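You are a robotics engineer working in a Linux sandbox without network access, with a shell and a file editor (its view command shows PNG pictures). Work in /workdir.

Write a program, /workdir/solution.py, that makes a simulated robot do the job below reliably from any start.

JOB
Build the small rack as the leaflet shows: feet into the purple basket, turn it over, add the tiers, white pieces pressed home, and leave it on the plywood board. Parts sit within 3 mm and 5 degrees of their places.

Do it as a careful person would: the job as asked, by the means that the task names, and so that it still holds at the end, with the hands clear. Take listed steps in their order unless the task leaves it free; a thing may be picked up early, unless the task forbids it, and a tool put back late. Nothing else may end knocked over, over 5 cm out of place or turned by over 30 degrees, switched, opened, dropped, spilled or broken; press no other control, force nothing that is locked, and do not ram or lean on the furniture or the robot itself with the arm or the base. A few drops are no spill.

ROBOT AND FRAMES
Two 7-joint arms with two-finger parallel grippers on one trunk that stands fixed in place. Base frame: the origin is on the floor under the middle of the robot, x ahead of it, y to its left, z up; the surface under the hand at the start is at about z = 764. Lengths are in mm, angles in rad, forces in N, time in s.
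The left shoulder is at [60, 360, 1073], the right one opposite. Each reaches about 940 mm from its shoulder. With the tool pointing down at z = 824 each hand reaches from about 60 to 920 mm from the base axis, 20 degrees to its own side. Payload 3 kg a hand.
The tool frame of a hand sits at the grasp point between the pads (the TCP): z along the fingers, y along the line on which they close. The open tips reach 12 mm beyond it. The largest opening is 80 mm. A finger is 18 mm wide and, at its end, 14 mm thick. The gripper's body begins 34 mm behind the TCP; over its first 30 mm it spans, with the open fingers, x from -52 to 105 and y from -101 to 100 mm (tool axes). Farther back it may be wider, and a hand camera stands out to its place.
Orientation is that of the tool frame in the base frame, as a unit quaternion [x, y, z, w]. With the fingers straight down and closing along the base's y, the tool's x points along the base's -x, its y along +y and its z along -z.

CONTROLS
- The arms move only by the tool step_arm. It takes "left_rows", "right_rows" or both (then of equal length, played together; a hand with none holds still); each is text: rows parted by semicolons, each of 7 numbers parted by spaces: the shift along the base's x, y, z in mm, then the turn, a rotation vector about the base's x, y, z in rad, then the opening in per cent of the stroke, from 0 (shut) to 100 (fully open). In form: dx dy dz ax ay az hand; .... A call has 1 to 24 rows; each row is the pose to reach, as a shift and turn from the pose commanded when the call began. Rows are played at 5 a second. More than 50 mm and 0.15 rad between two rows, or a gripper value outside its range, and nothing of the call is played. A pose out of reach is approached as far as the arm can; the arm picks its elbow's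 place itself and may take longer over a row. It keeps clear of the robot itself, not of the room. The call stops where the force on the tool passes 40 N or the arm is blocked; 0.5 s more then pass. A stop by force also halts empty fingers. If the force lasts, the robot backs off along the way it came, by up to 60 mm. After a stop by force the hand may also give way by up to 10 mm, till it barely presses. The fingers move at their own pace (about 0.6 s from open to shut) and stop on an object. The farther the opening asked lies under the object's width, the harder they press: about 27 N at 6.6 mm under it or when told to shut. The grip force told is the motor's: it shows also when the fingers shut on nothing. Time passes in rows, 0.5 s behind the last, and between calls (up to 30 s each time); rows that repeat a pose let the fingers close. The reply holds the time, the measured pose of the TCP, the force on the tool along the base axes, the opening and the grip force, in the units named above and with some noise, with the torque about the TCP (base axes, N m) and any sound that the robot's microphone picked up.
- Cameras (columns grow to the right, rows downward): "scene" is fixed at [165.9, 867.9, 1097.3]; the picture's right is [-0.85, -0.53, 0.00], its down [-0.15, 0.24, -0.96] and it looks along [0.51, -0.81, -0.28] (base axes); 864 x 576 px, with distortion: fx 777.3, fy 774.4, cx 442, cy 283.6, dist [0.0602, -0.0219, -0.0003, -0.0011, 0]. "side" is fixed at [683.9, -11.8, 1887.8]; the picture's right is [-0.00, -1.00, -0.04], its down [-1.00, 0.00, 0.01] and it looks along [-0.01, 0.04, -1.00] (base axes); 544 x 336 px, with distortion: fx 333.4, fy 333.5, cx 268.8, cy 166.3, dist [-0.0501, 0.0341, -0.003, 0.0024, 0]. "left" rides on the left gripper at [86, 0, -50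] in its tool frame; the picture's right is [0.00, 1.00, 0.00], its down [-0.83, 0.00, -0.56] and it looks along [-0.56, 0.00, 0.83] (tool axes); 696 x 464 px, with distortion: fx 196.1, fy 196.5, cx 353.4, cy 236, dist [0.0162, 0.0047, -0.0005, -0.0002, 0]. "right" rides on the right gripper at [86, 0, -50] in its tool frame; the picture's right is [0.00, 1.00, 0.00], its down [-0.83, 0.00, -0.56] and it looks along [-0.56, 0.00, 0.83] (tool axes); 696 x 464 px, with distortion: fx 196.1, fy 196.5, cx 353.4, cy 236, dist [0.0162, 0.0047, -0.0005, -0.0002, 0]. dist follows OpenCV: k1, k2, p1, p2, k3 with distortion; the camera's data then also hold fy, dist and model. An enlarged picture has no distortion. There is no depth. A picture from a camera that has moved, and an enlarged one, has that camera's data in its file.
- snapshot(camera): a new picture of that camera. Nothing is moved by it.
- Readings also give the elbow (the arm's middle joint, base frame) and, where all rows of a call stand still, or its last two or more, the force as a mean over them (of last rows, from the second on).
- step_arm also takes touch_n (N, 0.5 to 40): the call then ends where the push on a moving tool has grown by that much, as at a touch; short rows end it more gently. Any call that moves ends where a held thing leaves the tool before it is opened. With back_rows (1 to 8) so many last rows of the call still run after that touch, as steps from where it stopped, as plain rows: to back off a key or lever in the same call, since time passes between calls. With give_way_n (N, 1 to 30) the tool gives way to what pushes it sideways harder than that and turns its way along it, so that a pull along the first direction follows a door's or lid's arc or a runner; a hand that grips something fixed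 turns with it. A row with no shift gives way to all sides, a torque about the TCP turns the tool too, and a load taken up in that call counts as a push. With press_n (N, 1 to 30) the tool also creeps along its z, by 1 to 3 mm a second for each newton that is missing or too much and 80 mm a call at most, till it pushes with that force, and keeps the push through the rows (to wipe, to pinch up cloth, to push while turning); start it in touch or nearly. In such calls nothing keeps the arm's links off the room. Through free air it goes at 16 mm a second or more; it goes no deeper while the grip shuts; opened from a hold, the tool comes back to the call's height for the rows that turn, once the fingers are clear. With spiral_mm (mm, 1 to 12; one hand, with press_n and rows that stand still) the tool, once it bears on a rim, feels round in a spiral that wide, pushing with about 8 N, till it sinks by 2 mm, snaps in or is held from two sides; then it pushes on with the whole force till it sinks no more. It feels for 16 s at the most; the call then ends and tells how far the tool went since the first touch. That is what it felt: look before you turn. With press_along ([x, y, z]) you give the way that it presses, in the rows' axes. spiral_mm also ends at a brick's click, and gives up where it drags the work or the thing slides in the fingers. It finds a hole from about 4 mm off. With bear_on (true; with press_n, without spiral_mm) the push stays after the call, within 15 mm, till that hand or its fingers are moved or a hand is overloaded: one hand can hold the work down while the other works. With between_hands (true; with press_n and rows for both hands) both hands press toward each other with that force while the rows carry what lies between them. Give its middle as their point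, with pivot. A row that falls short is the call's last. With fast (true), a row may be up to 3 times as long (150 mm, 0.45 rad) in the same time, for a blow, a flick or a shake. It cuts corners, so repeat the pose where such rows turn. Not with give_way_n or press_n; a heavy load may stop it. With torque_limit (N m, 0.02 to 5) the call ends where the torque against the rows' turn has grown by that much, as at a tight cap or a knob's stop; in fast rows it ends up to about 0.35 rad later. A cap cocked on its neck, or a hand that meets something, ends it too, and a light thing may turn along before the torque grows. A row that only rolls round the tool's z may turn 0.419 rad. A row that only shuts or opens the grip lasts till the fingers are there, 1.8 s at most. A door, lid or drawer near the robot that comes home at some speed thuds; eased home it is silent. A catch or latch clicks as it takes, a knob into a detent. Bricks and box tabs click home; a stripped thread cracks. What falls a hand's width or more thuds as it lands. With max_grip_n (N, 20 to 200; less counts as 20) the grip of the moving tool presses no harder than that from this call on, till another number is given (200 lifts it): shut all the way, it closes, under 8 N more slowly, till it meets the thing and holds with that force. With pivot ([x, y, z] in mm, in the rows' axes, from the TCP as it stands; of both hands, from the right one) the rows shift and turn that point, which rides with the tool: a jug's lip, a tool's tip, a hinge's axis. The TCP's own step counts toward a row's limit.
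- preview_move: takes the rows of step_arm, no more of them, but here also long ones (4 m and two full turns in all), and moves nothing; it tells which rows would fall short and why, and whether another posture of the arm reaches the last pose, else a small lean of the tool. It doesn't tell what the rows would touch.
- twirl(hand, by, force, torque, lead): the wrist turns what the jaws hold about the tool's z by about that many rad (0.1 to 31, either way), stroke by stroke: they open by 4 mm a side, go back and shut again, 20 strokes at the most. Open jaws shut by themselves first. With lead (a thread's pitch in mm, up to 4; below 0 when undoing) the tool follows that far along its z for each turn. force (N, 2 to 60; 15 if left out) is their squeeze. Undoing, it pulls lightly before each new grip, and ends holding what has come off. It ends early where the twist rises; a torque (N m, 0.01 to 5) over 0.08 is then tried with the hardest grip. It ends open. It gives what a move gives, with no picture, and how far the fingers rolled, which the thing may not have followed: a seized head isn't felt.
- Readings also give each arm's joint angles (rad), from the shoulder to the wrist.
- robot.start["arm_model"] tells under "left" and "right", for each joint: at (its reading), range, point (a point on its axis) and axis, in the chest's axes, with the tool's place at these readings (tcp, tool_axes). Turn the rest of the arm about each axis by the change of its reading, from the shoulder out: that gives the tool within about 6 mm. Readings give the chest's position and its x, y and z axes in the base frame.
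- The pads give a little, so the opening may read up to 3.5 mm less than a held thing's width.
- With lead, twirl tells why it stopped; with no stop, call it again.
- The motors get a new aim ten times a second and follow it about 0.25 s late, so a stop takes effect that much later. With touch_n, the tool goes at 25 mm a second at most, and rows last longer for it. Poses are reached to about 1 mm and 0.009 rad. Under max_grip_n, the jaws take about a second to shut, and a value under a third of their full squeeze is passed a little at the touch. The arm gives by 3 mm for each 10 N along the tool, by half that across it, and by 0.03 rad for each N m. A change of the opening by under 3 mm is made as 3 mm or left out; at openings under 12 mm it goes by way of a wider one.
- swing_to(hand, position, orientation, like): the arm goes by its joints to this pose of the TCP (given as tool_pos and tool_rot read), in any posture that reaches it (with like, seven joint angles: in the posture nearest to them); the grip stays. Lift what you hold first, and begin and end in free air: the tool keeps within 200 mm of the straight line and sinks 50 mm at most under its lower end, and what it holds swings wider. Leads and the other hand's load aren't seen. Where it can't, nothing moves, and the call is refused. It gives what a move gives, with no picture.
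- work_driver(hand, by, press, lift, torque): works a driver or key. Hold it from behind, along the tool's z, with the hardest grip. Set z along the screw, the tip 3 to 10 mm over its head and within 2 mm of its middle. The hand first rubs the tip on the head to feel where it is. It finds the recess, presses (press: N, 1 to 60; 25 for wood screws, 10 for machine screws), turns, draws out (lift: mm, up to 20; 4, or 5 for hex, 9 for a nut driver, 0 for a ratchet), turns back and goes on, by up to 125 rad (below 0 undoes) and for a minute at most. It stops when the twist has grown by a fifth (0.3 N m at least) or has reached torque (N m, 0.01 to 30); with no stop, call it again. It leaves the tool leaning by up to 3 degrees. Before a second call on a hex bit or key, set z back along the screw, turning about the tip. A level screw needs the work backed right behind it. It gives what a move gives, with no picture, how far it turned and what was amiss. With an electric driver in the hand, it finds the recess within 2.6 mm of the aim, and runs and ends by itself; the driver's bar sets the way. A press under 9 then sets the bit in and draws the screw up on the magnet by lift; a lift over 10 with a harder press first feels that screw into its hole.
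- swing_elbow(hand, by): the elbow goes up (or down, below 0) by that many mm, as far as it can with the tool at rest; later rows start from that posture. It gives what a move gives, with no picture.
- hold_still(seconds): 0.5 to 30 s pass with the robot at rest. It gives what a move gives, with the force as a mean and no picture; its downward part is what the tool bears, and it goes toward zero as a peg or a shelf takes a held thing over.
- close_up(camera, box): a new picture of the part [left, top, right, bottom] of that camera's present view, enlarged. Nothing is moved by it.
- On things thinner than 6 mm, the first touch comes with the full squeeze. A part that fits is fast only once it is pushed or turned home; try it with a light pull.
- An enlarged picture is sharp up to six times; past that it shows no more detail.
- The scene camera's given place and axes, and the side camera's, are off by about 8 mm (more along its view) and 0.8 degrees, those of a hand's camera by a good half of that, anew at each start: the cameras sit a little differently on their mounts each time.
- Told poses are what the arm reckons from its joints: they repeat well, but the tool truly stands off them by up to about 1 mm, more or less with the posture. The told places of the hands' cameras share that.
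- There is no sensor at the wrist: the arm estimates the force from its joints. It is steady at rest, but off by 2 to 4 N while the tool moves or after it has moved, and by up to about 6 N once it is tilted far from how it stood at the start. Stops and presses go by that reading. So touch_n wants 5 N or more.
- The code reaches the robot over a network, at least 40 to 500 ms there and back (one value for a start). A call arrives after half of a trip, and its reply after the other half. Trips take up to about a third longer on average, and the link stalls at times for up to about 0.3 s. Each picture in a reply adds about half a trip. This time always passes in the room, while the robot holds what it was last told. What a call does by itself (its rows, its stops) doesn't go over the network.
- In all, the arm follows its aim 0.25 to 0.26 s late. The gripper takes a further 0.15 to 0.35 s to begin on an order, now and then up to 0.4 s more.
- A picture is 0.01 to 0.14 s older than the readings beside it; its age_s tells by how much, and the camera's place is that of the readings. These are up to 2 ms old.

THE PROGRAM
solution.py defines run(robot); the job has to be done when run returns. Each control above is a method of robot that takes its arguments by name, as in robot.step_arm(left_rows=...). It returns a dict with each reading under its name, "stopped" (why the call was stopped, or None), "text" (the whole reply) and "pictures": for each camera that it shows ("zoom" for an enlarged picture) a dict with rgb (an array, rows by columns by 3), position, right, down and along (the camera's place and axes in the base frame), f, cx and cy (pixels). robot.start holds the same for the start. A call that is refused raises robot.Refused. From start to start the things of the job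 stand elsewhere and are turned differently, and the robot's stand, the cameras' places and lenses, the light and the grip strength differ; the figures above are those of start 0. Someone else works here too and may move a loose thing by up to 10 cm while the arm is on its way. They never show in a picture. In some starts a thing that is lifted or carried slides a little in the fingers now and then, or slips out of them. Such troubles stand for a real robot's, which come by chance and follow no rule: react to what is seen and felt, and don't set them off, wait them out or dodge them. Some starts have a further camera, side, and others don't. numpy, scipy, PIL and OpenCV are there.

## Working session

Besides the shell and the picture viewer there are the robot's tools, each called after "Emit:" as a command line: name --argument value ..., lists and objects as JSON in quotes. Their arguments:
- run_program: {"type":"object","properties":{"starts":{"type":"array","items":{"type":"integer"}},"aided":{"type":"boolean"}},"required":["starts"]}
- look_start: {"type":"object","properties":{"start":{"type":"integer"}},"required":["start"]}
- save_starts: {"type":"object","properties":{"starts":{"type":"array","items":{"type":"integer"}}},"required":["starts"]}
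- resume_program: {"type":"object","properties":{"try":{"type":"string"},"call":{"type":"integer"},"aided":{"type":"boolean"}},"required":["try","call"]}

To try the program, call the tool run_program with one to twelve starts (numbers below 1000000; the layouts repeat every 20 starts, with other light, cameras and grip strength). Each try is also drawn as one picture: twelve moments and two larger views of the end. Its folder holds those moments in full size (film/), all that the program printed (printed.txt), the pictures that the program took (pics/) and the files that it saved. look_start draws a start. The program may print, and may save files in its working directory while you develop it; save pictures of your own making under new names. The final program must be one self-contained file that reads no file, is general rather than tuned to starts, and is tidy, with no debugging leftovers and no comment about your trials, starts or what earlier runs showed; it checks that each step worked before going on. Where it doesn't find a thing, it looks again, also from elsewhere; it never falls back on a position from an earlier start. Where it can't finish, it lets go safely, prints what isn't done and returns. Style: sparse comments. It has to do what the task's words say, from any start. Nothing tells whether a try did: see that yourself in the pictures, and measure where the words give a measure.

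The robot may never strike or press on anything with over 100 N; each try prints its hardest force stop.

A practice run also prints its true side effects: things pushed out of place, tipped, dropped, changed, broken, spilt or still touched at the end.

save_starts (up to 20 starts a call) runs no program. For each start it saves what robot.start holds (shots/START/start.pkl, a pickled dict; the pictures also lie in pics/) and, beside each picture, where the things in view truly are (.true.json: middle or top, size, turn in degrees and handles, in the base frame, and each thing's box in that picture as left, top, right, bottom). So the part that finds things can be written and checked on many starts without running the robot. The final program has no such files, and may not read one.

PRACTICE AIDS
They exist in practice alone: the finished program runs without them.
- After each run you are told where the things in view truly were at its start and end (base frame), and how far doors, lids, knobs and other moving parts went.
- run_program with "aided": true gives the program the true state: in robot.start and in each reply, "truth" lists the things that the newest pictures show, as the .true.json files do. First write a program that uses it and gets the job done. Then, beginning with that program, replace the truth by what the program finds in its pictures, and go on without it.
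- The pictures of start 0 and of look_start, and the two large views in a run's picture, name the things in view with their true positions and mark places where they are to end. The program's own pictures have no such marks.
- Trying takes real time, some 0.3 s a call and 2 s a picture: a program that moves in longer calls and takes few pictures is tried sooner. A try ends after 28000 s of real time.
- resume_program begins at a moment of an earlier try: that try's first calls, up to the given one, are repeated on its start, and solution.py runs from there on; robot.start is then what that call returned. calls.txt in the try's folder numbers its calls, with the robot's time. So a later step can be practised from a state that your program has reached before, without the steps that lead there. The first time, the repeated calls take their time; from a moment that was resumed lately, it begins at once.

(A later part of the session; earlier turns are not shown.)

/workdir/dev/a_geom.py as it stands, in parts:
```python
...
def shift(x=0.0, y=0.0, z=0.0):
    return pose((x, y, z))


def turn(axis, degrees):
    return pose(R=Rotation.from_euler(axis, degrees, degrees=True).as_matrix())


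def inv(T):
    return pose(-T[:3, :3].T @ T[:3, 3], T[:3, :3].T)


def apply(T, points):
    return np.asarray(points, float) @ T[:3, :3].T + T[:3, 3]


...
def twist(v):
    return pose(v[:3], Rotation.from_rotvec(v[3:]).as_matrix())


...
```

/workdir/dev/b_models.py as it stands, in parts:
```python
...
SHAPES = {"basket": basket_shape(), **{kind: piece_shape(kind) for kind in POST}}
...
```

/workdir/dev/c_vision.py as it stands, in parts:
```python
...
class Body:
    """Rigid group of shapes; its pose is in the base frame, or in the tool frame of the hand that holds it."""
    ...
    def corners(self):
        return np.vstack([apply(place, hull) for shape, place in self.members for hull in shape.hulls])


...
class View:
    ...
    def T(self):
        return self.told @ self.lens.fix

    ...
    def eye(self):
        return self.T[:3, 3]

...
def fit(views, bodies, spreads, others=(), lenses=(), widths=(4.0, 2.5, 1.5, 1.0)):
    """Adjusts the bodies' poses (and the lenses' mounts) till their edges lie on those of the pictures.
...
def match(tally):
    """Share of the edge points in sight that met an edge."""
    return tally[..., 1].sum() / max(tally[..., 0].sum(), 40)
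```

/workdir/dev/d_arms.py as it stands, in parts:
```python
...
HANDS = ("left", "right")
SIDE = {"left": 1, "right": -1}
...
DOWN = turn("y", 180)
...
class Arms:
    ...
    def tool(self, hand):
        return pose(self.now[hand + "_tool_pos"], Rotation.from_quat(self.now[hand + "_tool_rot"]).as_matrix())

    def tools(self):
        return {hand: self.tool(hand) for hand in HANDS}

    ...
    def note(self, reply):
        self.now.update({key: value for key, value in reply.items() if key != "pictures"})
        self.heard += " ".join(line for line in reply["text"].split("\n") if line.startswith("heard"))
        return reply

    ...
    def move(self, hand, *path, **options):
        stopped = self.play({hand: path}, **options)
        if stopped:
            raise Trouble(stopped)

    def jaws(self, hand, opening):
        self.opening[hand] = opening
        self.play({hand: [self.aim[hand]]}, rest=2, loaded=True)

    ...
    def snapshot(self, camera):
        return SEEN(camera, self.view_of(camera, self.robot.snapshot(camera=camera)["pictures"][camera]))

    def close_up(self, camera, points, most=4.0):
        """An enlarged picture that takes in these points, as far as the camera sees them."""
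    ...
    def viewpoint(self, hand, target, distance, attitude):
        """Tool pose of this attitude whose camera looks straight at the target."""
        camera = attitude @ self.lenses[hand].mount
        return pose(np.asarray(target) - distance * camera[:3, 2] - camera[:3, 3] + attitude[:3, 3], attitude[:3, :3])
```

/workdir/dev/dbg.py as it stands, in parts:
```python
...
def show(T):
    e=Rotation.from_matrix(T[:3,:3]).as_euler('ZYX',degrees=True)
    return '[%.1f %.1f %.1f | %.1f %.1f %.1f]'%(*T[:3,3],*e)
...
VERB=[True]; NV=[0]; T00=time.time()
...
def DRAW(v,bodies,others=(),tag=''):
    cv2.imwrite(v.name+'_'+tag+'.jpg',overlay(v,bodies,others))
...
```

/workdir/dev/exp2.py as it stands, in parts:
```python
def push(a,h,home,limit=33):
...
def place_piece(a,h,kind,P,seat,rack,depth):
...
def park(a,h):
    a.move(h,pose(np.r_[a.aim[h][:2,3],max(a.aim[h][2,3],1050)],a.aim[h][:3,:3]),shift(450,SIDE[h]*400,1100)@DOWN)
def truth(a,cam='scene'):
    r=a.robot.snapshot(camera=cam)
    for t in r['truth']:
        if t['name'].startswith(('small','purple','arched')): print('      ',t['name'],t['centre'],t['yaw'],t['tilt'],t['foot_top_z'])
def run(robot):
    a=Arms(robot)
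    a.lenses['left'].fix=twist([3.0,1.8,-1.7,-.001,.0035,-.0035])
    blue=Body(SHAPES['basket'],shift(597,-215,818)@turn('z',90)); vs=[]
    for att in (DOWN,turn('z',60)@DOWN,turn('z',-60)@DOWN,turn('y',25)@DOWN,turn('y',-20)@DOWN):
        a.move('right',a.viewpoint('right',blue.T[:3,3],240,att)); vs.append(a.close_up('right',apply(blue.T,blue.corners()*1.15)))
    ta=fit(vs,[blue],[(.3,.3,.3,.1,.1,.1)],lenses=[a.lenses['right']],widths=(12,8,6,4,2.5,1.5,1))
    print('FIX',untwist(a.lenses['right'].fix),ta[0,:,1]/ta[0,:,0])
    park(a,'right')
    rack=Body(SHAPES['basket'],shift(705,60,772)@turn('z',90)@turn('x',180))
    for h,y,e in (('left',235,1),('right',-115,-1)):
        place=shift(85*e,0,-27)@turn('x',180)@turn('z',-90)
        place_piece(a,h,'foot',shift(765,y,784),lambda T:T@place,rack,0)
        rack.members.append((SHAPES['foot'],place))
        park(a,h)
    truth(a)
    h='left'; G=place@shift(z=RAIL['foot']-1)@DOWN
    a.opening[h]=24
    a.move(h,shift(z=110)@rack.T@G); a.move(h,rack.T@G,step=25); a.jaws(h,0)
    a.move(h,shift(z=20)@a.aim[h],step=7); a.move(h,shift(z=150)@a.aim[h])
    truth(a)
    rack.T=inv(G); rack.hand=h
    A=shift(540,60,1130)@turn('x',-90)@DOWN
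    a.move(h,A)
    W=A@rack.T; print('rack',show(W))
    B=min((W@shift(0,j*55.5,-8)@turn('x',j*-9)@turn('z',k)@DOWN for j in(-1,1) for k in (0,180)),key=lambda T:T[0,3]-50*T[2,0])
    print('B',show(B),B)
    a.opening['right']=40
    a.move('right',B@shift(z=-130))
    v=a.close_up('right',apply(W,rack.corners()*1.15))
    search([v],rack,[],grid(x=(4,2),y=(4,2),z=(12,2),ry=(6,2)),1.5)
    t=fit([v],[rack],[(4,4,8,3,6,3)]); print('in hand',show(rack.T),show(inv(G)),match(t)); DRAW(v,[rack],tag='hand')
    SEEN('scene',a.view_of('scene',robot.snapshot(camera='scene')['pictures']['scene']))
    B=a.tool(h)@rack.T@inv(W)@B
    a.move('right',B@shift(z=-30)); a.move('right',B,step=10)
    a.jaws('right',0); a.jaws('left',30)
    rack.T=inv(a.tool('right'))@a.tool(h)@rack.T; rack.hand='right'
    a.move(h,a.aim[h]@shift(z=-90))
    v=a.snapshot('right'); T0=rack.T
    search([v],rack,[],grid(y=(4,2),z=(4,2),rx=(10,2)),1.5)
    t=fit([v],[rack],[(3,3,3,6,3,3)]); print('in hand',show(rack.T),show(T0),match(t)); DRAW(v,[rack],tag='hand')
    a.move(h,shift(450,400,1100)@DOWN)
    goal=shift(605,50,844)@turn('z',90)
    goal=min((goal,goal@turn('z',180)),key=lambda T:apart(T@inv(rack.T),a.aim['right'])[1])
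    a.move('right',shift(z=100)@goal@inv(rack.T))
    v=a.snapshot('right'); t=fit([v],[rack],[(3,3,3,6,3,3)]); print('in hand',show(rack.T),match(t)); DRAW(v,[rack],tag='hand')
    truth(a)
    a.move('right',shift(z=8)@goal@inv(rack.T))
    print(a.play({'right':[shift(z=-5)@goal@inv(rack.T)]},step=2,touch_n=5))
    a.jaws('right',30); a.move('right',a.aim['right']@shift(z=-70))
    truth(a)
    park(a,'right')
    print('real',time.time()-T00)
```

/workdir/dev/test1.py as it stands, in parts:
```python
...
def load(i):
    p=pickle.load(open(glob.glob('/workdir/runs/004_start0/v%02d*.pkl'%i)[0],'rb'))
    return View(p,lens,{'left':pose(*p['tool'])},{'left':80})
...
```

```bash
cd /workdir/runs; d=$(ls -d */ | tail -1); cut -c1-190 $d/printed.txt
```

```text
   #2 t2 r p[548.7, -214.4, 965.9] e[-0.   0.2 -0.2] a[ 0.  -0.1 -0.1] F[-1.9, -2.4, 1.0] M[ 0.2 -0.1  0. ] gap80.1 st433 q[ 0.1  0.   0.2  2.3 -0.   0.8  0.3] 
   #4 t4 r p[572.2, -256.9, 965.7] e[-0.3 -0.3 -0.4] a[ 0.3 -0.1 -0.1] F[-2.0, 0.8, -0.6] M[-0.2 -0.2  0.1] gap80.1 st445 q[ 0.1  0.1  0.1  2.3 -0.   0.8 -0.8] 
   #6 t9 r p[573.0, -173.1, 965.6] e[-0.2 -0.1 -0.5] a[-0.3  0.   0.1] F[-1.3, -3.2, 0.0] M[ 0.4 -0.  -0. ] gap80.1 st469 q[ 0.2  0.1  0.1  2.2 -0.   0.8  1.4] 
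   #8 t12 r p[615.9, -214.8, 972.6] e[ 0.1 -0.2  0. ] a[-0.1  0.1 -0.1] F[-1.2, -1.4, -1.4] M[ 0.1  0.  -0.1] gap80.1 st593 q[0.1 0.4 0.2 1.7 0.  1.5 0.2] 
   #10 t14 r p[500.9, -214.2, 940.6] e[-0.1  0.4 -0. ] a[ 0.1 -0.2  0.4] F[-1.5, -1.9, 1.4] M[0.2 0.1 0.1] gap80.1 st316 q[ 0.1 -0.1  0.2  2.7 -0.3  0.2  0.6] 
FIX [-0.35712469  0.71376495  2.76033622 -0.00431048 -0.00429882  0.00538243] [0.56050955 0.67507886 0.60883281 0.80314961 0.66447368]
   #12 t17 r p[449.5, -399.8, 1100.0] e[-0.5  0.2  0. ] a[-0.1  0.1  0. ] F[-1.9, -0.7, 0.2] M[ 0.  -0.   0.1] gap80.1 st384 q[ 0.1 -0.5 -0.2  2.5 -0.1  1.2 -0. ] 
   #13 t19 l p[765.0, 234.5, 927.8] e[ 0.  -0.5 -0.2] a[ 0.   0.  -0.1] F[0.2, -0.1, 1.3] M[-0.   0.2  0.2] gap29.7 st631 q[ 0.2  0.7  0.   1.5 -0.   1.   0.2] 
   #14 t21 l p[764.9, 235.4, 817.6] e[-0.1  0.4 -0.4] a[ 0.   0.  -0.1] F[0.0, -0.2, 1.8] M[-0.2 -0.1 -0. ] gap29.7 st630 q[ 0.2  0.8  0.   1.5 -0.   0.8  0.2] 
   #15 t23 l p[764.9, 235.4, 817.7] e[-0.1  0.4 -0.3] a[ 0.   0.  -0.1] F[-0.2, -0.3, 1.8] M[-0.2 -0.1  0. ] gap5.2 st630 q[ 0.2  0.8  0.   1.5 -0.   0.8  0.2] 
   #16 t24 l p[764.9, 235.3, 832.0] e[-0.1  0.3  0. ] a[ 0.   0.  -0.1] F[0.0, -0.1, 0.8] M[-0.2  0.2 -0.1] gap5.2 st629 q[ 0.2  0.8  0.   1.5 -0.   0.8  0.2] 
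   #17 t26 l p[764.9, 235.0, 927.9] e[-0.1  0.  -0.1] a[ 0.   0.  -0.1] F[0.3, 1.7, 1.3] M[-0.2  0.2  0. ] gap5.2 st631 q[ 0.2  0.7  0.   1.5 -0.   1.   0.2] 
   #18 t27 l p[704.6, 145.0, 928.0] e[-0.4  0.   0. ] a[ 0.   0.  -0.1] F[0.8, -0.3, 0.8] M[-0.1  0.2 -0.2] gap5.2 st595 q[ 0.3  0.5  0.   1.7 -0.   0.9  0.3] 
   #19 t29 l p[705.1, 145.3, 850.9] e[ 0.1  0.3 -0.1] a[ 0.   0.  -0.1] F[-0.1, 0.9, 1.3] M[-0.3  0.2  0.1] gap5.2 st592 q[ 0.3  0.7  0.   1.7 -0.   0.8  0.3] 
foot held [-0.6 -0.9 33.6 | 179.9 -0.1 178.7] 0.9607843137254902 rack [705.4 59.9 772.0 | 90.2 -0.1 -179.8] 0.9764705882352941
   #21 t30 l p[704.5, 145.1, 847.1] e[-0.1  0.1  0.3] a[-0.  -0.2 -0.1] F[-0.6, 0.0, 1.3] M[ 0.   0.1 -0. ] gap5.2 st593 q[ 0.3  0.7  0.   1.7 -0.   0.8  0.4] 
   #22 t32 l p[704.5, 145.3, 842.2] e[-0.1  0.3  0.4] a[-0.  -0.1 -0.1] F[-0.6, 0.4, 3.0] M[ 0.1 -0.  -0. ] gap5.2 st594 q[ 0.3  0.7  0.   1.7 -0.   0.8  0.4] 
   #23 t33 l p[704.8, 145.0, 840.4] e[0.1 0.2 2.6] a[-0.  -0.1 -0.1] F[-1.8, 0.7, 7.7] M[0.2 0.2 0. ] gap5.2 st594 q[ 0.3  0.7  0.   1.7 -0.   0.8  0.4] 
   #24 t35 l p[705.5, 144.6, 839.1] e[ 0.9 -0.2  5.3] a[-0.  -0.2 -0.1] F[-0.7, 1.3, 11.0] M[ 0.   0.2 -0.1] gap5.2 st594 q[ 0.3  0.7  0.   1.7 -0.   0.8  0.4] 
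   #25 t36 l p[705.0, 144.5, 837.6] e[ 1.1 -0.6  7.8] a[-0.3 -0.4 -0.1] F[0.2, -0.4, 15.7] M[-0.1  0.2 -0. ] gap5.2 st593 q[ 0.3  0.7  0.   1.7 -0.   0.8  0.4] 
   #26 t38 l p[705.2, 144.2, 836.9] e[ 1.6 -1.3 11.1] a[-0.3 -0.5 -0.1] F[-2.2, 0.7, 21.1] M[-0.1  0.2 -0. ] gap5.2 st593 q[ 0.3  0.7  0.   1.7 -0.   0.8  0.4] 
   #27 t39 l p[705.6, 144.7, 832.7] e[ 2.4 -1.4 10.9] a[-0.3 -0.7 -0.1] F[-1.4, 0.0, 20.7] M[-0.2  0.1  0.2] gap5.2 st593 q[ 0.3  0.7  0.   1.7 -0.   0.8  0.4] ['heard: snap']
push end heard: snap [ 1.  -0.3 -0.1]
   #28 t40 l p[705.5, 144.8, 832.6] e[-0.1  0.1 -0.1] a[-0. -0. -0.] F[-0.4, 0.7, 2.8] M[-0.1  0.1  0.1] gap5.2 st593 q[ 0.3  0.7  0.   1.7 -0.   0.8  0.4] 
   #29 t42 l p[705.5, 144.8, 832.6] e[-0.1  0.1 -0.1] a[-0. -0. -0.] F[-0.4, 0.6, 3.2] M[-0.2  0.1  0.1] gap18.2 st593 q[ 0.3  0.7  0.   1.7 -0.   0.8  0.4] 
   #30 t43 l p[705.5, 144.7, 893.0] e[-0.1  0.   0.3] a[-0. -0. -0.] F[-1.1, -0.1, 1.2] M[0.1 0.  0. ] gap18.2 st593 q[ 0.3  0.6  0.   1.7 -0.   0.9  0.4] 
   #31 t47 l p[449.3, 399.8, 1099.7] e[-0.7 -0.2 -0.3] a[-0.  -0.3 -0.2] F[0.2, 0.8, -0.2] M[0.  0.2 0.1] gap18.2 st382 q[ 0.1 -0.5 -0.2  2.5 -0.1  1.1 -0. ] 
   #32 t50 r p[764.6, -114.6, 927.8] e[-0.4  0.4 -0.2] a[ 0.1  0.  -0.2] F[-2.0, -1.3, 0.5] M[ 0.1 -0.   0. ] gap29.7 st661 q[ 0.3  0.8  0.   1.3 -0.   1.1  0.3] 
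   #33 t52 r p[764.6, -114.7, 817.4] e[-0.4  0.3 -0.6] a[ 0.1 -0.1 -0.2] F[-1.8, -2.2, 1.2] M[ 0.3 -0.1  0. ] gap29.7 st660 q[ 0.3  0.9  0.   1.3 -0.   0.9  0.3] 
   #34 t54 r p[764.7, -114.7, 817.7] e[-0.3  0.3 -0.3] a[ 0.2 -0.1 -0.2] F[-1.8, -2.1, 1.3] M[ 0.3 -0.1  0. ] gap5.2 st659 q[ 0.3  0.9  0.   1.3 -0.   0.9  0.3] 
   #35 t55 r p[764.8, -114.5, 831.6] e[-0.2  0.5 -0.4] a[ 0.2 -0.1 -0.2] F[-1.7, -2.5, -1.6] M[ 0.3 -0.1  0. ] gap5.2 st659 q[ 0.3  0.9  0.   1.3 -0.   0.9  0.3] 
   #36 t56 r p[764.7, -114.9, 928.1] e[-0.3  0.1  0.1] a[ 0.1 -0.1 -0.2] F[-2.9, -2.6, 1.0] M[ 0.2 -0.2 -0. ] gap5.2 st661 q[ 0.3  0.8  0.   1.3 -0.   1.1  0.3] 
   #37 t58 r p[705.4, -25.1, 927.6] e[-0.4  0.  -0.4] a[ 0.1 -0.1  0.2] F[-1.0, -2.3, 1.5] M[ 0.2 -0.  -0.1] gap5.2 st642 q[ 0.4  0.7  0.   1.4 -0.   1.   0.5] 
   #38 t60 r p[705.8, -25.2, 850.3] e[-0.1 -0.  -0.5] a[-0.1 -0.1 -0.1] F[-2.4, -1.0, -0.4] M[-0.  -0.1 -0. ] gap5.2 st640 q[ 0.4  0.8  0.   1.4 -0.   0.9  0.5] 
foot held [-0.2 -2.1 33.4 | 179.9 -0.2 177.6] 0.9038461538461539 rack [705.2 58.7 772.4 | 89.9 -0.0 -179.8] 0.8470588235294118
   #40 t61 r p[704.9, -25.5, 846.7] e[-0.1  0.1 -0.1] a[ 0.1  0.1 -0.2] F[-2.2, -2.7, 1.5] M[ 0.2 -0.1 -0. ] gap5.2 st635 q[ 0.4  0.8  0.1  1.4 -0.   0.9  0.5] 
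   #41 t62 r p[704.9, -25.5, 841.9] e[-0.1  0.1  0.1] a[-0.   0.1 -0.2] F[-1.7, -1.0, 1.4] M[ 0.  -0.1 -0. ] gap5.2 st636 q[ 0.4  0.8  0.1  1.4 -0.   0.9  0.5] 
   #42 t64 r p[705.0, -25.5, 839.7] e[0.  0.3 1.9] a[-0.   0.1 -0.2] F[-3.3, -2.8, 4.6] M[ 0.2 -0.1  0. ] gap5.2 st636 q[ 0.4  0.8  0.1  1.4 -0.   0.9  0.5] 
   #43 t65 r p[705.2, -25.6, 837.6] e[0.2 0.3 3.8] a[ 0.1 -0.1 -0.2] F[-2.4, -2.5, 9.2] M[ 0.2 -0.   0. ] gap5.2 st635 q[ 0.4  0.8  0.1  1.4 -0.   0.8  0.5] 
   #44 t67 r p[705.6, -25.6, 836.5] e[0.8 0.3 6.7] a[ 0.1 -0.3 -0.2] F[-3.8, -2.8, 12.7] M[ 0.2 -0.   0.1] gap5.2 st635 q[ 0.4  0.8  0.1  1.4 -0.   0.8  0.5] 
   #45 t68 r p[705.9, -25.2, 832.4] e[1.7 0.7 6.6] a[ 0.2 -0.3 -0.1] F[-1.4, -0.5, 12.8] M[ 0.  -0.1  0.1] gap5.2 st636 q[ 0.4  0.8  0.1  1.4 -0.   0.8  0.5] ['heard: snap']
push end heard: snap [ 0.9  0.4 -0.4]
   #46 t70 r p[705.8, -25.3, 832.4] e[-0.1 -0.1  0. ] a[-0.  -0.1 -0. ] F[-1.6, -1.0, 1.8] M[ 0.1 -0.1  0.1] gap5.2 st635 q[ 0.4  0.8  0.1  1.4 -0.   0.8  0.5] 
   #47 t71 r p[705.9, -25.2, 832.3] e[ 0.   0.  -0.1] a[-0.  -0.1 -0. ] F[-1.6, -0.8, 2.0] M[ 0.1 -0.1  0.1] gap18.2 st635 q[ 0.4  0.8  0.1  1.4 -0.   0.8  0.5] 
   #48 t73 r p[705.6, -25.3, 891.9] e[-0.3 -0.1 -0.5] a[-0.  -0.1 -0. ] F[-1.0, -1.8, 0.8] M[ 0.2 -0.  -0. ] gap18.2 st634 q[ 0.4  0.7  0.1  1.5 -0.   0.9  0.5] 
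   #49 t77 r p[449.7, -399.9, 1099.3] e[-0.3  0.1 -0.7] a[ 0.3 -0.2 -0.1] F[-1.6, -1.2, -0.5] M[ 0.1 -0.1  0.1] gap18.2 st382 q[ 0.1 -0.5 -0.2  2.5 -0.1  1.1 -0. ] 
       purple basket [706.0, 60.0, 795.0] -90.0 180 [772.0, 818.0]
       small pink basket [597.0, 335.0, 795.0] -90.0 0 [772.0, 818.0]
       small blue basket [597.0, -215.0, 795.0] -90.0 0 [772.0, 818.0]
       small foot panel [707.0, 145.0, 816.0] -90.0 0 [788.0, 844.0]
       small foot panel [706.0, -25.0, 816.0] -90.0 0 [788.0, 844.0]
       small side panel [765.0, 355.0, 821.0] -90.0 0 [773.0, 869.0]
       small side panel [765.0, -235.0, 821.0] -90.0 0 [773.0, 869.0]
       small side panel [765.0, 415.0, 821.0] -90.0 0 [773.0, 869.0]
       small side panel [765.0, -295.0, 821.0] -90.0 0 [773.0, 869.0]
       arched handle [765.0, 295.0, 800.0] -90.0 0 [773.0, 827.0]
       arched handle [765.0, -175.0, 800.0] -90.0 0 [773.0, 827.0]
   #51 t80 l p[705.2, -26.3, 942.0] e[-0.1  0.1 -0.4] a[ 0.1 -0.2 -0.1] F[0.6, 1.4, 1.1] M[-0.2  0.2 -0.2] gap24.1 st669 q[ 0.5  0.8  0.1  1.2 -0.1  1.1  0.6] 
   #52 t82 l p[705.3, -26.2, 832.9] e[-0.   0.2  0.5] a[ 0.1 -0.2 -0.1] F[-0.8, 1.2, 0.7] M[-0.3 -0.1 -0.1] gap24.1 st665 q[ 0.5  0.9  0.1  1.3 -0.1  1.   0.6] 
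   #53 t84 l p[705.3, -26.0, 831.8] e[-0.   0.4 -0.6] a[ 0.1 -0.2 -0.1] F[-1.0, 1.5, 0.5] M[-0.2 -0.1 -0.1] gap5.2 st665 q[ 0.5  0.9  0.1  1.3 -0.1  1.   0.6] 
   #54 t86 l p[705.2, -26.1, 851.9] e[-0.1  0.3 -0.5] a[-0.  -0.1 -0.1] F[-1.1, 1.0, 0.5] M[-0.3  0.   0.1] gap5.2 st665 q[ 0.5  0.9  0.1  1.3 -0.1  1.   0.6] 
   #55 t87 l p[705.2, -26.4, 1002.5] e[-0.1 -0.   0.1] a[-0.  -0.2 -0.1] F[-0.5, 0.2, 0.9] M[-0.2 -0.  -0. ] gap5.2 st678 q[ 0.5  0.7  0.1  1.2 -0.1  1.3  0.6] 
       purple basket [706.0, 57.0, 958.0] -90.0 175 [928.0, 989.0]
       small pink basket [597.0, 335.0, 795.0] -90.0 0 [772.0, 818.0]
       small blue basket [597.0, -215.0, 795.0] -90.0 0 [772.0, 818.0]
       small foot panel [707.0, 143.0, 973.0] -90.0 4 [944.0, 1001.0]
       small foot panel [706.0, -27.0, 986.0] -90.0 3 [958.0, 1015.0]
       small side panel [765.0, 355.0, 821.0] -90.0 0 [773.0, 869.0]
       small side panel [765.0, -235.0, 821.0] -90.0 0 [773.0, 869.0]
       small side panel [765.0, 415.0, 821.0] -90.0 0 [773.0, 869.0]
       small side panel [765.0, -295.0, 821.0] -90.0 0 [773.0, 869.0]
       arched handle [765.0, 295.0, 800.0] -90.0 0 [773.0, 827.0]
       arched handle [765.0, -175.0, 800.0] -90.0 0 [773.0, 827.0]
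   #57 t91 l p[540.2, 60.4, 1130.1] e[0.2 0.4 0.1] a[ 0.2  0.2 -0. ] F[1.5, 1.6, 3.1] M[ 0.2  0.2 -0.8] gap5.2 st407 q[-0.2  0.   0.4  2.3  1.7  1.4 -0.8] 
rack [540.0 0.0 1045.0 | -90.0 90.0 0.0]
B [484.5 8.0 1045.0 | -99.0 -90.0 0.0] [[  -0.            0.98768834    0.15643447  484.5       ]
 [  -0.           -0.15643447    0.98768834    8.        ]
 [   1.            0.            0.         1045.        ]
 [   0.            0.            0.            1.        ]]
   #58 t95 r p[464.5, -120.4, 1045.5] e[ 0.3 -0.   0.5] a[ 0.   0.  -0.1] F[-0.4, -1.4, 1.1] M[0.  0.2 0.1] gap40.2 st290 q[ 0.3 -0.1 -0.2  2.7  1.8  1.4  0.6] 
in hand [-0.5 82.2 66.6 | 90.0 -4.1 0.2] [-0.0 85.0 60.0 | 90.0 0.0 0.0] 0.7721518987341772
   #61 t97 r p[479.9, -27.1, 1048.3] e[-0.1  0.4 -0.6] a[ 0.1 -0.3 -0.1] F[-0.1, -1.1, 1.4] M[-0.1  0.2  0.2] gap40.2 st332 q[ 0.5 -0.  -0.1  2.5  2.   1.2  0.6] 
   #62 t99 r p[484.5, 2.6, 1046.7] e[-0.3  0.6 -0.2] a[-0.2  0.2 -0. ] F[0.6, -1.8, -0.2] M[0.1 0.2 0.2] gap40.2 st351 q[ 0.5  0.  -0.   2.5  2.   1.1  0.6] 
   #63 t100 r p[484.6, 2.4, 1046.6] e[-0.2  0.4 -0.3] a[-0.1  0.1 -0.1] F[0.1, -1.7, 0.2] M[0.1 0.2 0.1] gap9.1 st350 q[ 0.5  0.  -0.   2.5  2.   1.1  0.6] 
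   #64 t102 l p[540.1, 60.1, 1129.8] e[ 0.1  0.1 -0.2] a[ 0.2  0.2 -0. ] F[2.2, 1.4, 3.6] M[ 0.2  0.2 -0.7] gap30.1 st406 q[-0.2  0.   0.4  2.3  1.7  1.4 -0.7] 
   #65 t104 l p[539.3, 150.1, 1129.6] e[-0.7  0.1 -0.4] a[0.2 0.2 0.1] F[2.2, 2.0, 3.8] M[ 0.2  0.2 -0.6] gap30.1 st395 q[-0.3 -0.   0.3  2.3  1.6  1.6 -0.7] 
in hand [0.2 56.0 -0.7 | -179.8 -0.6 170.6] [0.7 56.5 0.4 | 179.8 -0.3 170.9] 0.5454545454545454
   #67 t107 l p[450.3, 399.9, 1100.1] e[ 0.3 -0.1  0.1] a[ 0.1  0.  -0.2] F[0.9, 1.2, 0.9] M[-0.2  0.5  0.1] gap30.1 st384 q[-0.6 -0.6  0.4  2.5  0.2  1.2 -0.3] 
   #68 t110 r p[549.6, 50.0, 933.9] e[-0.3  0.4 -0.2] a[-0.1 -0.1 -0.2] F[-1.2, -3.1, 0.6] M[0.2 0.1 0.1] gap9.1 st530 q[ 1.4  0.5 -0.8  2.   0.4  0.7  2.1] 
in hand [-0.5 55.9 -0.9 | -179.7 -0.8 169.2] 0.49324324324324326
       purple basket [606.0, 50.0, 917.0] 90.0 0 [894.0, 941.0]
       small pink basket [597.0, 335.0, 795.0] -90.0 0 [772.0, 818.0]
       small blue basket [597.0, -215.0, 795.0] -90.0 0 [772.0, 818.0]
       small foot panel [606.0, -35.0, 896.0] 90.0 180 [868.0, 924.0]
       small foot panel [606.0, 135.0, 896.0] 90.0 179 [868.0, 925.0]
       small side panel [765.0, 355.0, 821.0] -90.0 0 [773.0, 869.0]
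       small side panel [765.0, -235.0, 821.0] -90.0 0 [773.0, 869.0]
       small side panel [765.0, 415.0, 821.0] -90.0 0 [773.0, 869.0]
       small side panel [765.0, -295.0, 821.0] -90.0 0 [773.0, 869.0]
       arched handle [765.0, 295.0, 800.0] -90.0 0 [773.0, 827.0]
       arched handle [765.0, -175.0, 800.0] -90.0 0 [773.0, 827.0]
   #71 t112 r p[549.9, 50.1, 840.0] e[-0.3 -0.  -0.7] a[0.1 0.1 0.1] F[-1.7, -2.1, 1.2] M[0.1 0.  0.1] gap9.1 st526 q[ 1.5  0.8 -0.8  1.9  0.7  0.6  1.9] 
   #72 t114 r p[550.1, 51.1, 837.0] e[-0.1  1.   9.3] a[0.1 0.3 0.1] F[-0.8, -2.9, 1.6] M[0.2 0.1 0.1] gap9.1 st528 q[ 1.5  0.8 -0.8  1.9  0.7  0.6  1.9] ["stopped in row 4 (right hand): the
stopped in row 4 (right hand): the force on the tool changed by as much as was asked; the commanded pose now lies on the row's line, as far along as the tool got
   #73 t116 r p[550.0, 51.0, 837.0] e[-0.1 -0.1  0. ] a[ 0.  -0.2  0. ] F[-1.0, -2.9, 1.6] M[0.2 0.  0.1] gap30.1 st527 q[ 1.5  0.8 -0.8  1.9  0.7  0.6  1.9] 
   #74 t117 r p[537.5, 51.1, 905.7] e[ 0.1 -0.9 -0.1] a[ 0.1 -0.1  0. ] F[-2.1, -2.6, 0.0] M[ 0.3 -0.2  0.2] gap30.1 st517 q[ 1.6  0.7 -0.9  2.   0.6  0.7  1.9] 
       purple basket [607.0, 51.0, 821.0] 90.0 0 [798.0, 844.0]
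       small pink basket [597.0, 335.0, 795.0] -90.0 0 [772.0, 818.0]
       small blue basket [597.0, -215.0, 795.0] -90.0 0 [772.0, 818.0]
       small foot panel [608.0, -34.0, 800.0] 90.0 180 [772.0, 828.0]
       small foot panel [606.0, 136.0, 800.0] 90.0 179 [772.0, 828.0]
       small side panel [765.0, 355.0, 821.0] -90.0 0 [773.0, 869.0]
       small side panel [765.0, -235.0, 821.0] -90.0 0 [773.0, 869.0]
       small side panel [765.0, 415.0, 821.0] -90.0 0 [773.0, 869.0]
       small side panel [765.0, -295.0, 821.0] -90.0 0 [773.0, 869.0]
       arched handle [765.0, 295.0, 800.0] -90.0 0 [773.0, 827.0]
       arched handle [765.0, -175.0, 800.0] -90.0 0 [773.0, 827.0]
   #76 t122 r p[449.5, -400.9, 1099.8] e[-0.5 -0.9 -0.2] a[0.5 0.  0.1] F[-1.2, -1.1, 0.3] M[ 0.1 -0.   0.1] gap30.1 st384 q[ 2.3  0.6 -2.5  2.5  0.4  1.2 -0.5] 
real 148.09695506095886
```

```bash
cd /workdir; tail -2 runs/006_start0/calls.txt; python3 - <<'EOF'
s=open('dev/exp2.py').read()
s=s[:s.index('def run(robot)')]
s+='''
def run(robot):
    st=pickle.load(open('/workdir/shots/0/start.pkl','rb'))
    print(robot.start.keys())
    now=dict(robot.start); robot.start=st
    a=Arms(robot); a.now.update({k:v for k,v in now.items() if k!='pictures'}); a.aim=a.tools(); VERB[0]=False
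    a.lenses['left'].fix=twist([3.0,1.8,-1.7,-.001,.0035,-.0035])
    a.lenses['right'].fix=twist([-0.357,0.714,2.76,-0.0043,-0.0043,0.0054])
    for h in HANDS:
        t=a.now['t']
        r=a.note(robot.swing_to(hand=h,position=[450,SIDE[h]*400,1100],orientation=[0,1,0,0],like=[0,-.5,0,2.5,0,1.1,0])); a.aim[h]=a.tool(h); print(r[h+'_joint angles'],r['t']-t,r['text'][-200:])
    print(robot.preview_move(left_rows='100 0 0 0 0 0 50;600 0 0 0 0 0 50')['text'])
    rack=Body([(SHAPES['basket'],np.eye(4))]+[(SHAPES['foot'],shift(85*e,0,-27)@turn('x',180)@turn('z',-90)) for e in(1,-1)],shift(607,51,844)@turn('z',90.6))
    for h,y,e in (('left',355,1),('right',-235,-1)):
        place=shift(85*e,0,0)@turn('z',-90)
        place_piece(a,h,'side',shift(765,y,784),lambda T:T@place,rack,3.5)
        rack.members.append((SHAPES['side'],place))
        park(a,h)
    h='left'
    P=shift(597,335,818)@turn('z',90)
    G=shift(0,55.5,-8)@turn('x',-9)@turn('z',180)@DOWN
    print('G',(P@G).round(2))
    VERB[0]=True
    a.opening[h]=36
    a.move(h,P@G@shift(z=-90)); a.move(h,P@G,step=25); a.jaws(h,0); a.move(h,shift(z=15)@P@G,step=8); a.move(h,shift(z=210)@P@G)
    held=Body(SHAPES['basket'],inv(G),h)
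    v=a.snapshot(h); t=fit([v],[held],[(3,3,3,6,3,3)],widths=(6,4,2.5,1.5,1)); print('own',show(held.T),show(inv(G)),match(t)); DRAW(v,[held],tag='own')
    seat=rack.T@shift(z=102)
    a.move(h,shift(z=70)@seat@inv(held.T)); a.move(h,shift(z=20)@seat@inv(held.T))
    v=a.snapshot(h); t=fit([v],[held,rack],[(3,3,3,6,3,3),(3,3,.5,.2,.2,2)]); print('own',show(held.T),show(rack.T),match(t[0]),match(t[1])); DRAW(v,[held,rack],tag='own')
    print('rel own',show(inv(rack.T)@a.tool(h)@held.T))
    o='right'
    a.move(o,a.viewpoint(o,apply(rack.T,[0,0,100]),300,turn('z',70)@turn('y',-28)@DOWN))
    v=a.close_up(o,np.vstack([apply(rack.T,rack.corners()*1.1),apply(a.tool(h),[[0,0,-100]])]))
    h2=Body(SHAPES['basket'],held.T,h); r2=Body(rack.members,rack.T)
    t=fit([v],[h2,r2],[(3,3,3,6,3,3),(3,3,2,.4,.4,2)]); print('other',show(h2.T),show(r2.T),match(t[0]),match(t[1])); DRAW(v,[h2,r2],tag='other')
    print('rel other',show(inv(r2.T)@a.tool(h)@h2.T))
    v=a.close_up(o,apply(a.tool(h),[[-60,-110,20],[110,110,-150],[-60,110,-150],[110,-110,20]]))
    home=r2.T@shift(z=102)@inv(h2.T)
    a.move(h,shift(z=14)@home)
    push(a,h,home,limit=10)
    truth(a)
    v=a.close_up(o,apply(rack.T,rack.corners()*1.1))
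    a.jaws(h,30); a.move(h,a.aim[h]@shift(z=-70))
    truth(a)
    park(a,o)
    a.opening[h]=0
    for e in (1,-1):
        home=seat@shift(85*e,0,12)@turn('z',-90)@DOWN
        a.move(h,shift(z=60)@home); a.move(h,shift(z=16)@home)
        push(a,h,home,limit=30); a.move(h,shift(z=60)@home)
        truth(a)
    a.move(o,a.viewpoint(o,apply(a.tool(h),[20,0,-50]),260,turn('z',90)@turn('y',-56)@DOWN))
    v=a.close_up(o,apply(a.tool(h),[[-60,0,20],[110,0,-150],[-60,0,-150],[110,0,20]]))
    print('real',time.time()-T00)
'''
s=s.replace("if t['name'].startswith(('small','purple','arched'))","if t['name'].startswith(('small','purple','arched')) and t['centre'][0]<700 and abs(t['centre'][1])<200")
open('dev/exp3.py','w').write(s)
EOF
cat dev/a_geom.py dev/b_shapes.py dev/b_models.py dev/c_vision.py dev/d_arms.py dev/dbg.py dev/exp3.py > solution.py
```

```text
74 117.3 s snapshot
75 121.6 s step_arm
```

Emit:
resume_program --try "006_start0" --call 75 --aided true

```text
start 0: the program ran to its end; ended at 267 s after 93 calls; force stops 0; side effects: none; picture: runs/007_start0/film.png
truly, at the start (base frame, mm): plywood board top [685.0, 60.0, 772.0], turned -90.0 degrees; purple basket middle [705.0, 60.0, 795.0], turned -90.0 degrees; small pink basket middle [597.0, 335.0, 795.0], turned -90.0 degrees; small blue basket middle [597.0, -215.0, 795.0], turned -90.0 degrees; small foot panel middle [765.0, 235.0, 801.0], turned -90.0 degrees; small foot panel middle [765.0, -115.0, 801.0], turned -90.0 degrees; small side panel middle [765.0, 355.0, 821.0], turned -90.0 degrees; small side panel middle [765.0, -235.0, 821.0], turned -90.0 degrees; small side panel middle [765.0, 415.0, 821.0], turned -90.0 degrees; small side panel middle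 [765.0, -295.0, 821.0], turned -90.0 degrees; arched handle middle [765.0, 295.0, 800.0], turned -90.0 degrees; arched handle middle [765.0, -175.0, 800.0], turned -90.0 degrees; rack parts board middle [685.0, 60.0, 774.0], turned -90.0 degrees
truly, at the end (base frame, mm): plywood board top [685.0, 60.0, 772.0], turned -90.0 degrees; purple basket middle [611.0, 51.0, 821.0], turned 90.0 degrees; small pink basket middle [611.0, 50.0, 923.0], turned -90.0 degrees; small blue basket middle [597.0, -215.0, 795.0], turned -90.0 degrees; small foot panel middle [611.0, -34.0, 800.0], turned 90.0 degrees; small foot panel middle [611.0, 136.0, 800.0], turned 90.0 degrees; small side panel middle [611.0, 136.0, 881.0], turned -90.0 degrees; small side panel middle [611.0, -34.0, 881.0], turned -90.0 degrees; small side panel middle [765.0, 415.0, 821.0], turned -90.0 degrees; small side panel middle [765.0, -295.0, 821.0], turned -90.0 degrees; arched handle middle [765.0, 295.0, 800.0], turned -90.0 degrees; arched handle middle [765.0, -175.0, 800.0], turned -90.0 degrees; rack parts board middle [685.0, 60.0, 774.0], turned -90.0 degrees; rack leaflet middle [993.0, 76.0, 897.0], turned -98.0 degrees
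truly, parts that move: right tool box catch turns from 0 (shut) to 100 (open) degrees: 0 at the start, 0 to 0 on the way, 0 at the end
] e[-0.8 -0.4 -0.3] a[0.2 0.1 0.1] F[-0.5, -0.2, 1.2] M[0.  0.3 0.2] gap0.0 st609 q[ 0.7  0.4 -0.1  1.6  0.   1.1  0.6] 
   #81 t247 l p[608.0, -35.4, 974.2] e[-0.7  0.  -0.7] a[0.2 0.1 0.1] F[0.5, 0.3, 0.2] M[-0.1  0.3 -0. ] gap0.0 st599 q[ 0.7  0.5 -0.1  1.6  0.   1.   0.6] 
   #82 t249 l p[608.1, -35.6, 967.5] e[-0.6 -0.2 -0.4] a[0.1 0.1 0.1] F[-0.3, -0.1, 1.1] M[-0.2  0.1  0.1] gap0.0 st598 q[ 0.7  0.5 -0.1  1.7  0.   1.   0.6] 
   #83 t250 l p[608.4, -35.5, 964.1] e[-0.9 -0.2  0.2] a[0.2 0.1 0.1] F[0.2, -0.1, 1.6] M[-0.   0.2 -0. ] gap0.0 st598 q[ 0.7  0.5 -0.1  1.7  0.   1.   0.6] 
   #84 t252 l p[609.5, -34.6, 959.8] e[-0.   0.6 -0.1] a[0.2 0.1 0.1] F[-0.4, -0.5, 1.9] M[0.1 0.1 0. ] gap0.0 st597 q[ 0.7  0.5 -0.1  1.7  0.   1.   0.6] 
   #85 t253 l p[608.7, -35.8, 958.8] e[-0.2  0.1  2.9] a[ 0.1 -0.1  0.1] F[-0.8, 0.5, 7.1] M[ 0.2  0.1 -0.1] gap0.0 st596 q[ 0.7  0.5 -0.1  1.7  0.   1.   0.6] 
   #86 t255 l p[608.9, -36.2, 958.7] e[-0.  -0.6  6.8] a[-0.1 -0.2  0.1] F[-1.5, 0.8, 13.4] M[ 0.1  0.1 -0.1] gap0.0 st596 q[ 0.7  0.5 -0.1  1.7  0.   1.   0.6] 
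   #87 t256 l p[609.3, -36.2, 958.4] e[ 0.5 -1.2 10.5] a[-0.2 -0.5  0.1] F[-1.8, 0.5, 19.8] M[ 0.1  0.1 -0.1] gap0.0 st595 q[ 0.7  0.5 -0.1  1.7  0.   1.   0.6] 
   #88 t258 l p[609.4, -36.3, 958.3] e[ 1.  -1.9 14.4] a[-0.4 -0.5  0.1] F[-1.8, -0.1, 24.2] M[ 0.1  0.2 -0.1] gap0.0 st595 q[ 0.7  0.5 -0.1  1.7  0.   1.   0.6] 
   #89 t259 l p[609.5, -36.8, 958.2] e[ 1.7 -3.1 18.3] a[-0.5 -0.6  0.1] F[-1.3, 0.5, 30.4] M[ 0.1  0.2 -0.1] gap0.0 st595 q[ 0.7  0.5 -0.1  1.7  0.   1.   0.6] 
push end  [ 0.8 -1.4 -0.7]
   #90 t261 l p[609.5, -36.9, 958.7] e[ 0.  -0.1  0.5] a[0.1 0.  0. ] F[-0.1, 0.2, 3.9] M[0.2 0.1 0. ] gap0.0 st595 q[ 0.7  0.5 -0.1  1.7  0.   1.   0.6] 
   #91 t262 l p[608.2, -34.9, 1018.3] e[-0.5  0.5 -0.6] a[0.2 0.2 0.1] F[-1.0, -0.4, 1.2] M[-0.   0.   0.2] gap0.0 st609 q[ 0.7  0.4 -0.1  1.6  0.   1.1  0.6] 
       purple basket [611.0, 51.0, 821.0] 90.0 0 [798.0, 844.0]
       small pink basket [611.0, 50.0, 923.0] -90.0 0 [900.0, 946.0]
       small foot panel [611.0, -34.0, 800.0] 90.0 180 [772.0, 828.0]
       small foot panel [611.0, 136.0, 800.0] 90.0 180 [772.0, 828.0]
       small side panel [611.0, 136.0, 881.0] -90.0 0 [833.0, 929.0]
       small side panel [611.0, -34.0, 881.0] -90.0 0 [833.0, 929.0]
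   #93 t266 r p[588.3, -205.3, 1111.5] e[ 0.2 -0.2  0.4] a[0.1 0.1 0. ] F[-2.2, -0.8, 0.9] M[ 0.1 -0.1 -0. ] gap18.2 st465 q[ 0.8 -0.  -0.8  2.1  1.   1.3 -2. ] 
real 297.89760065078735
```

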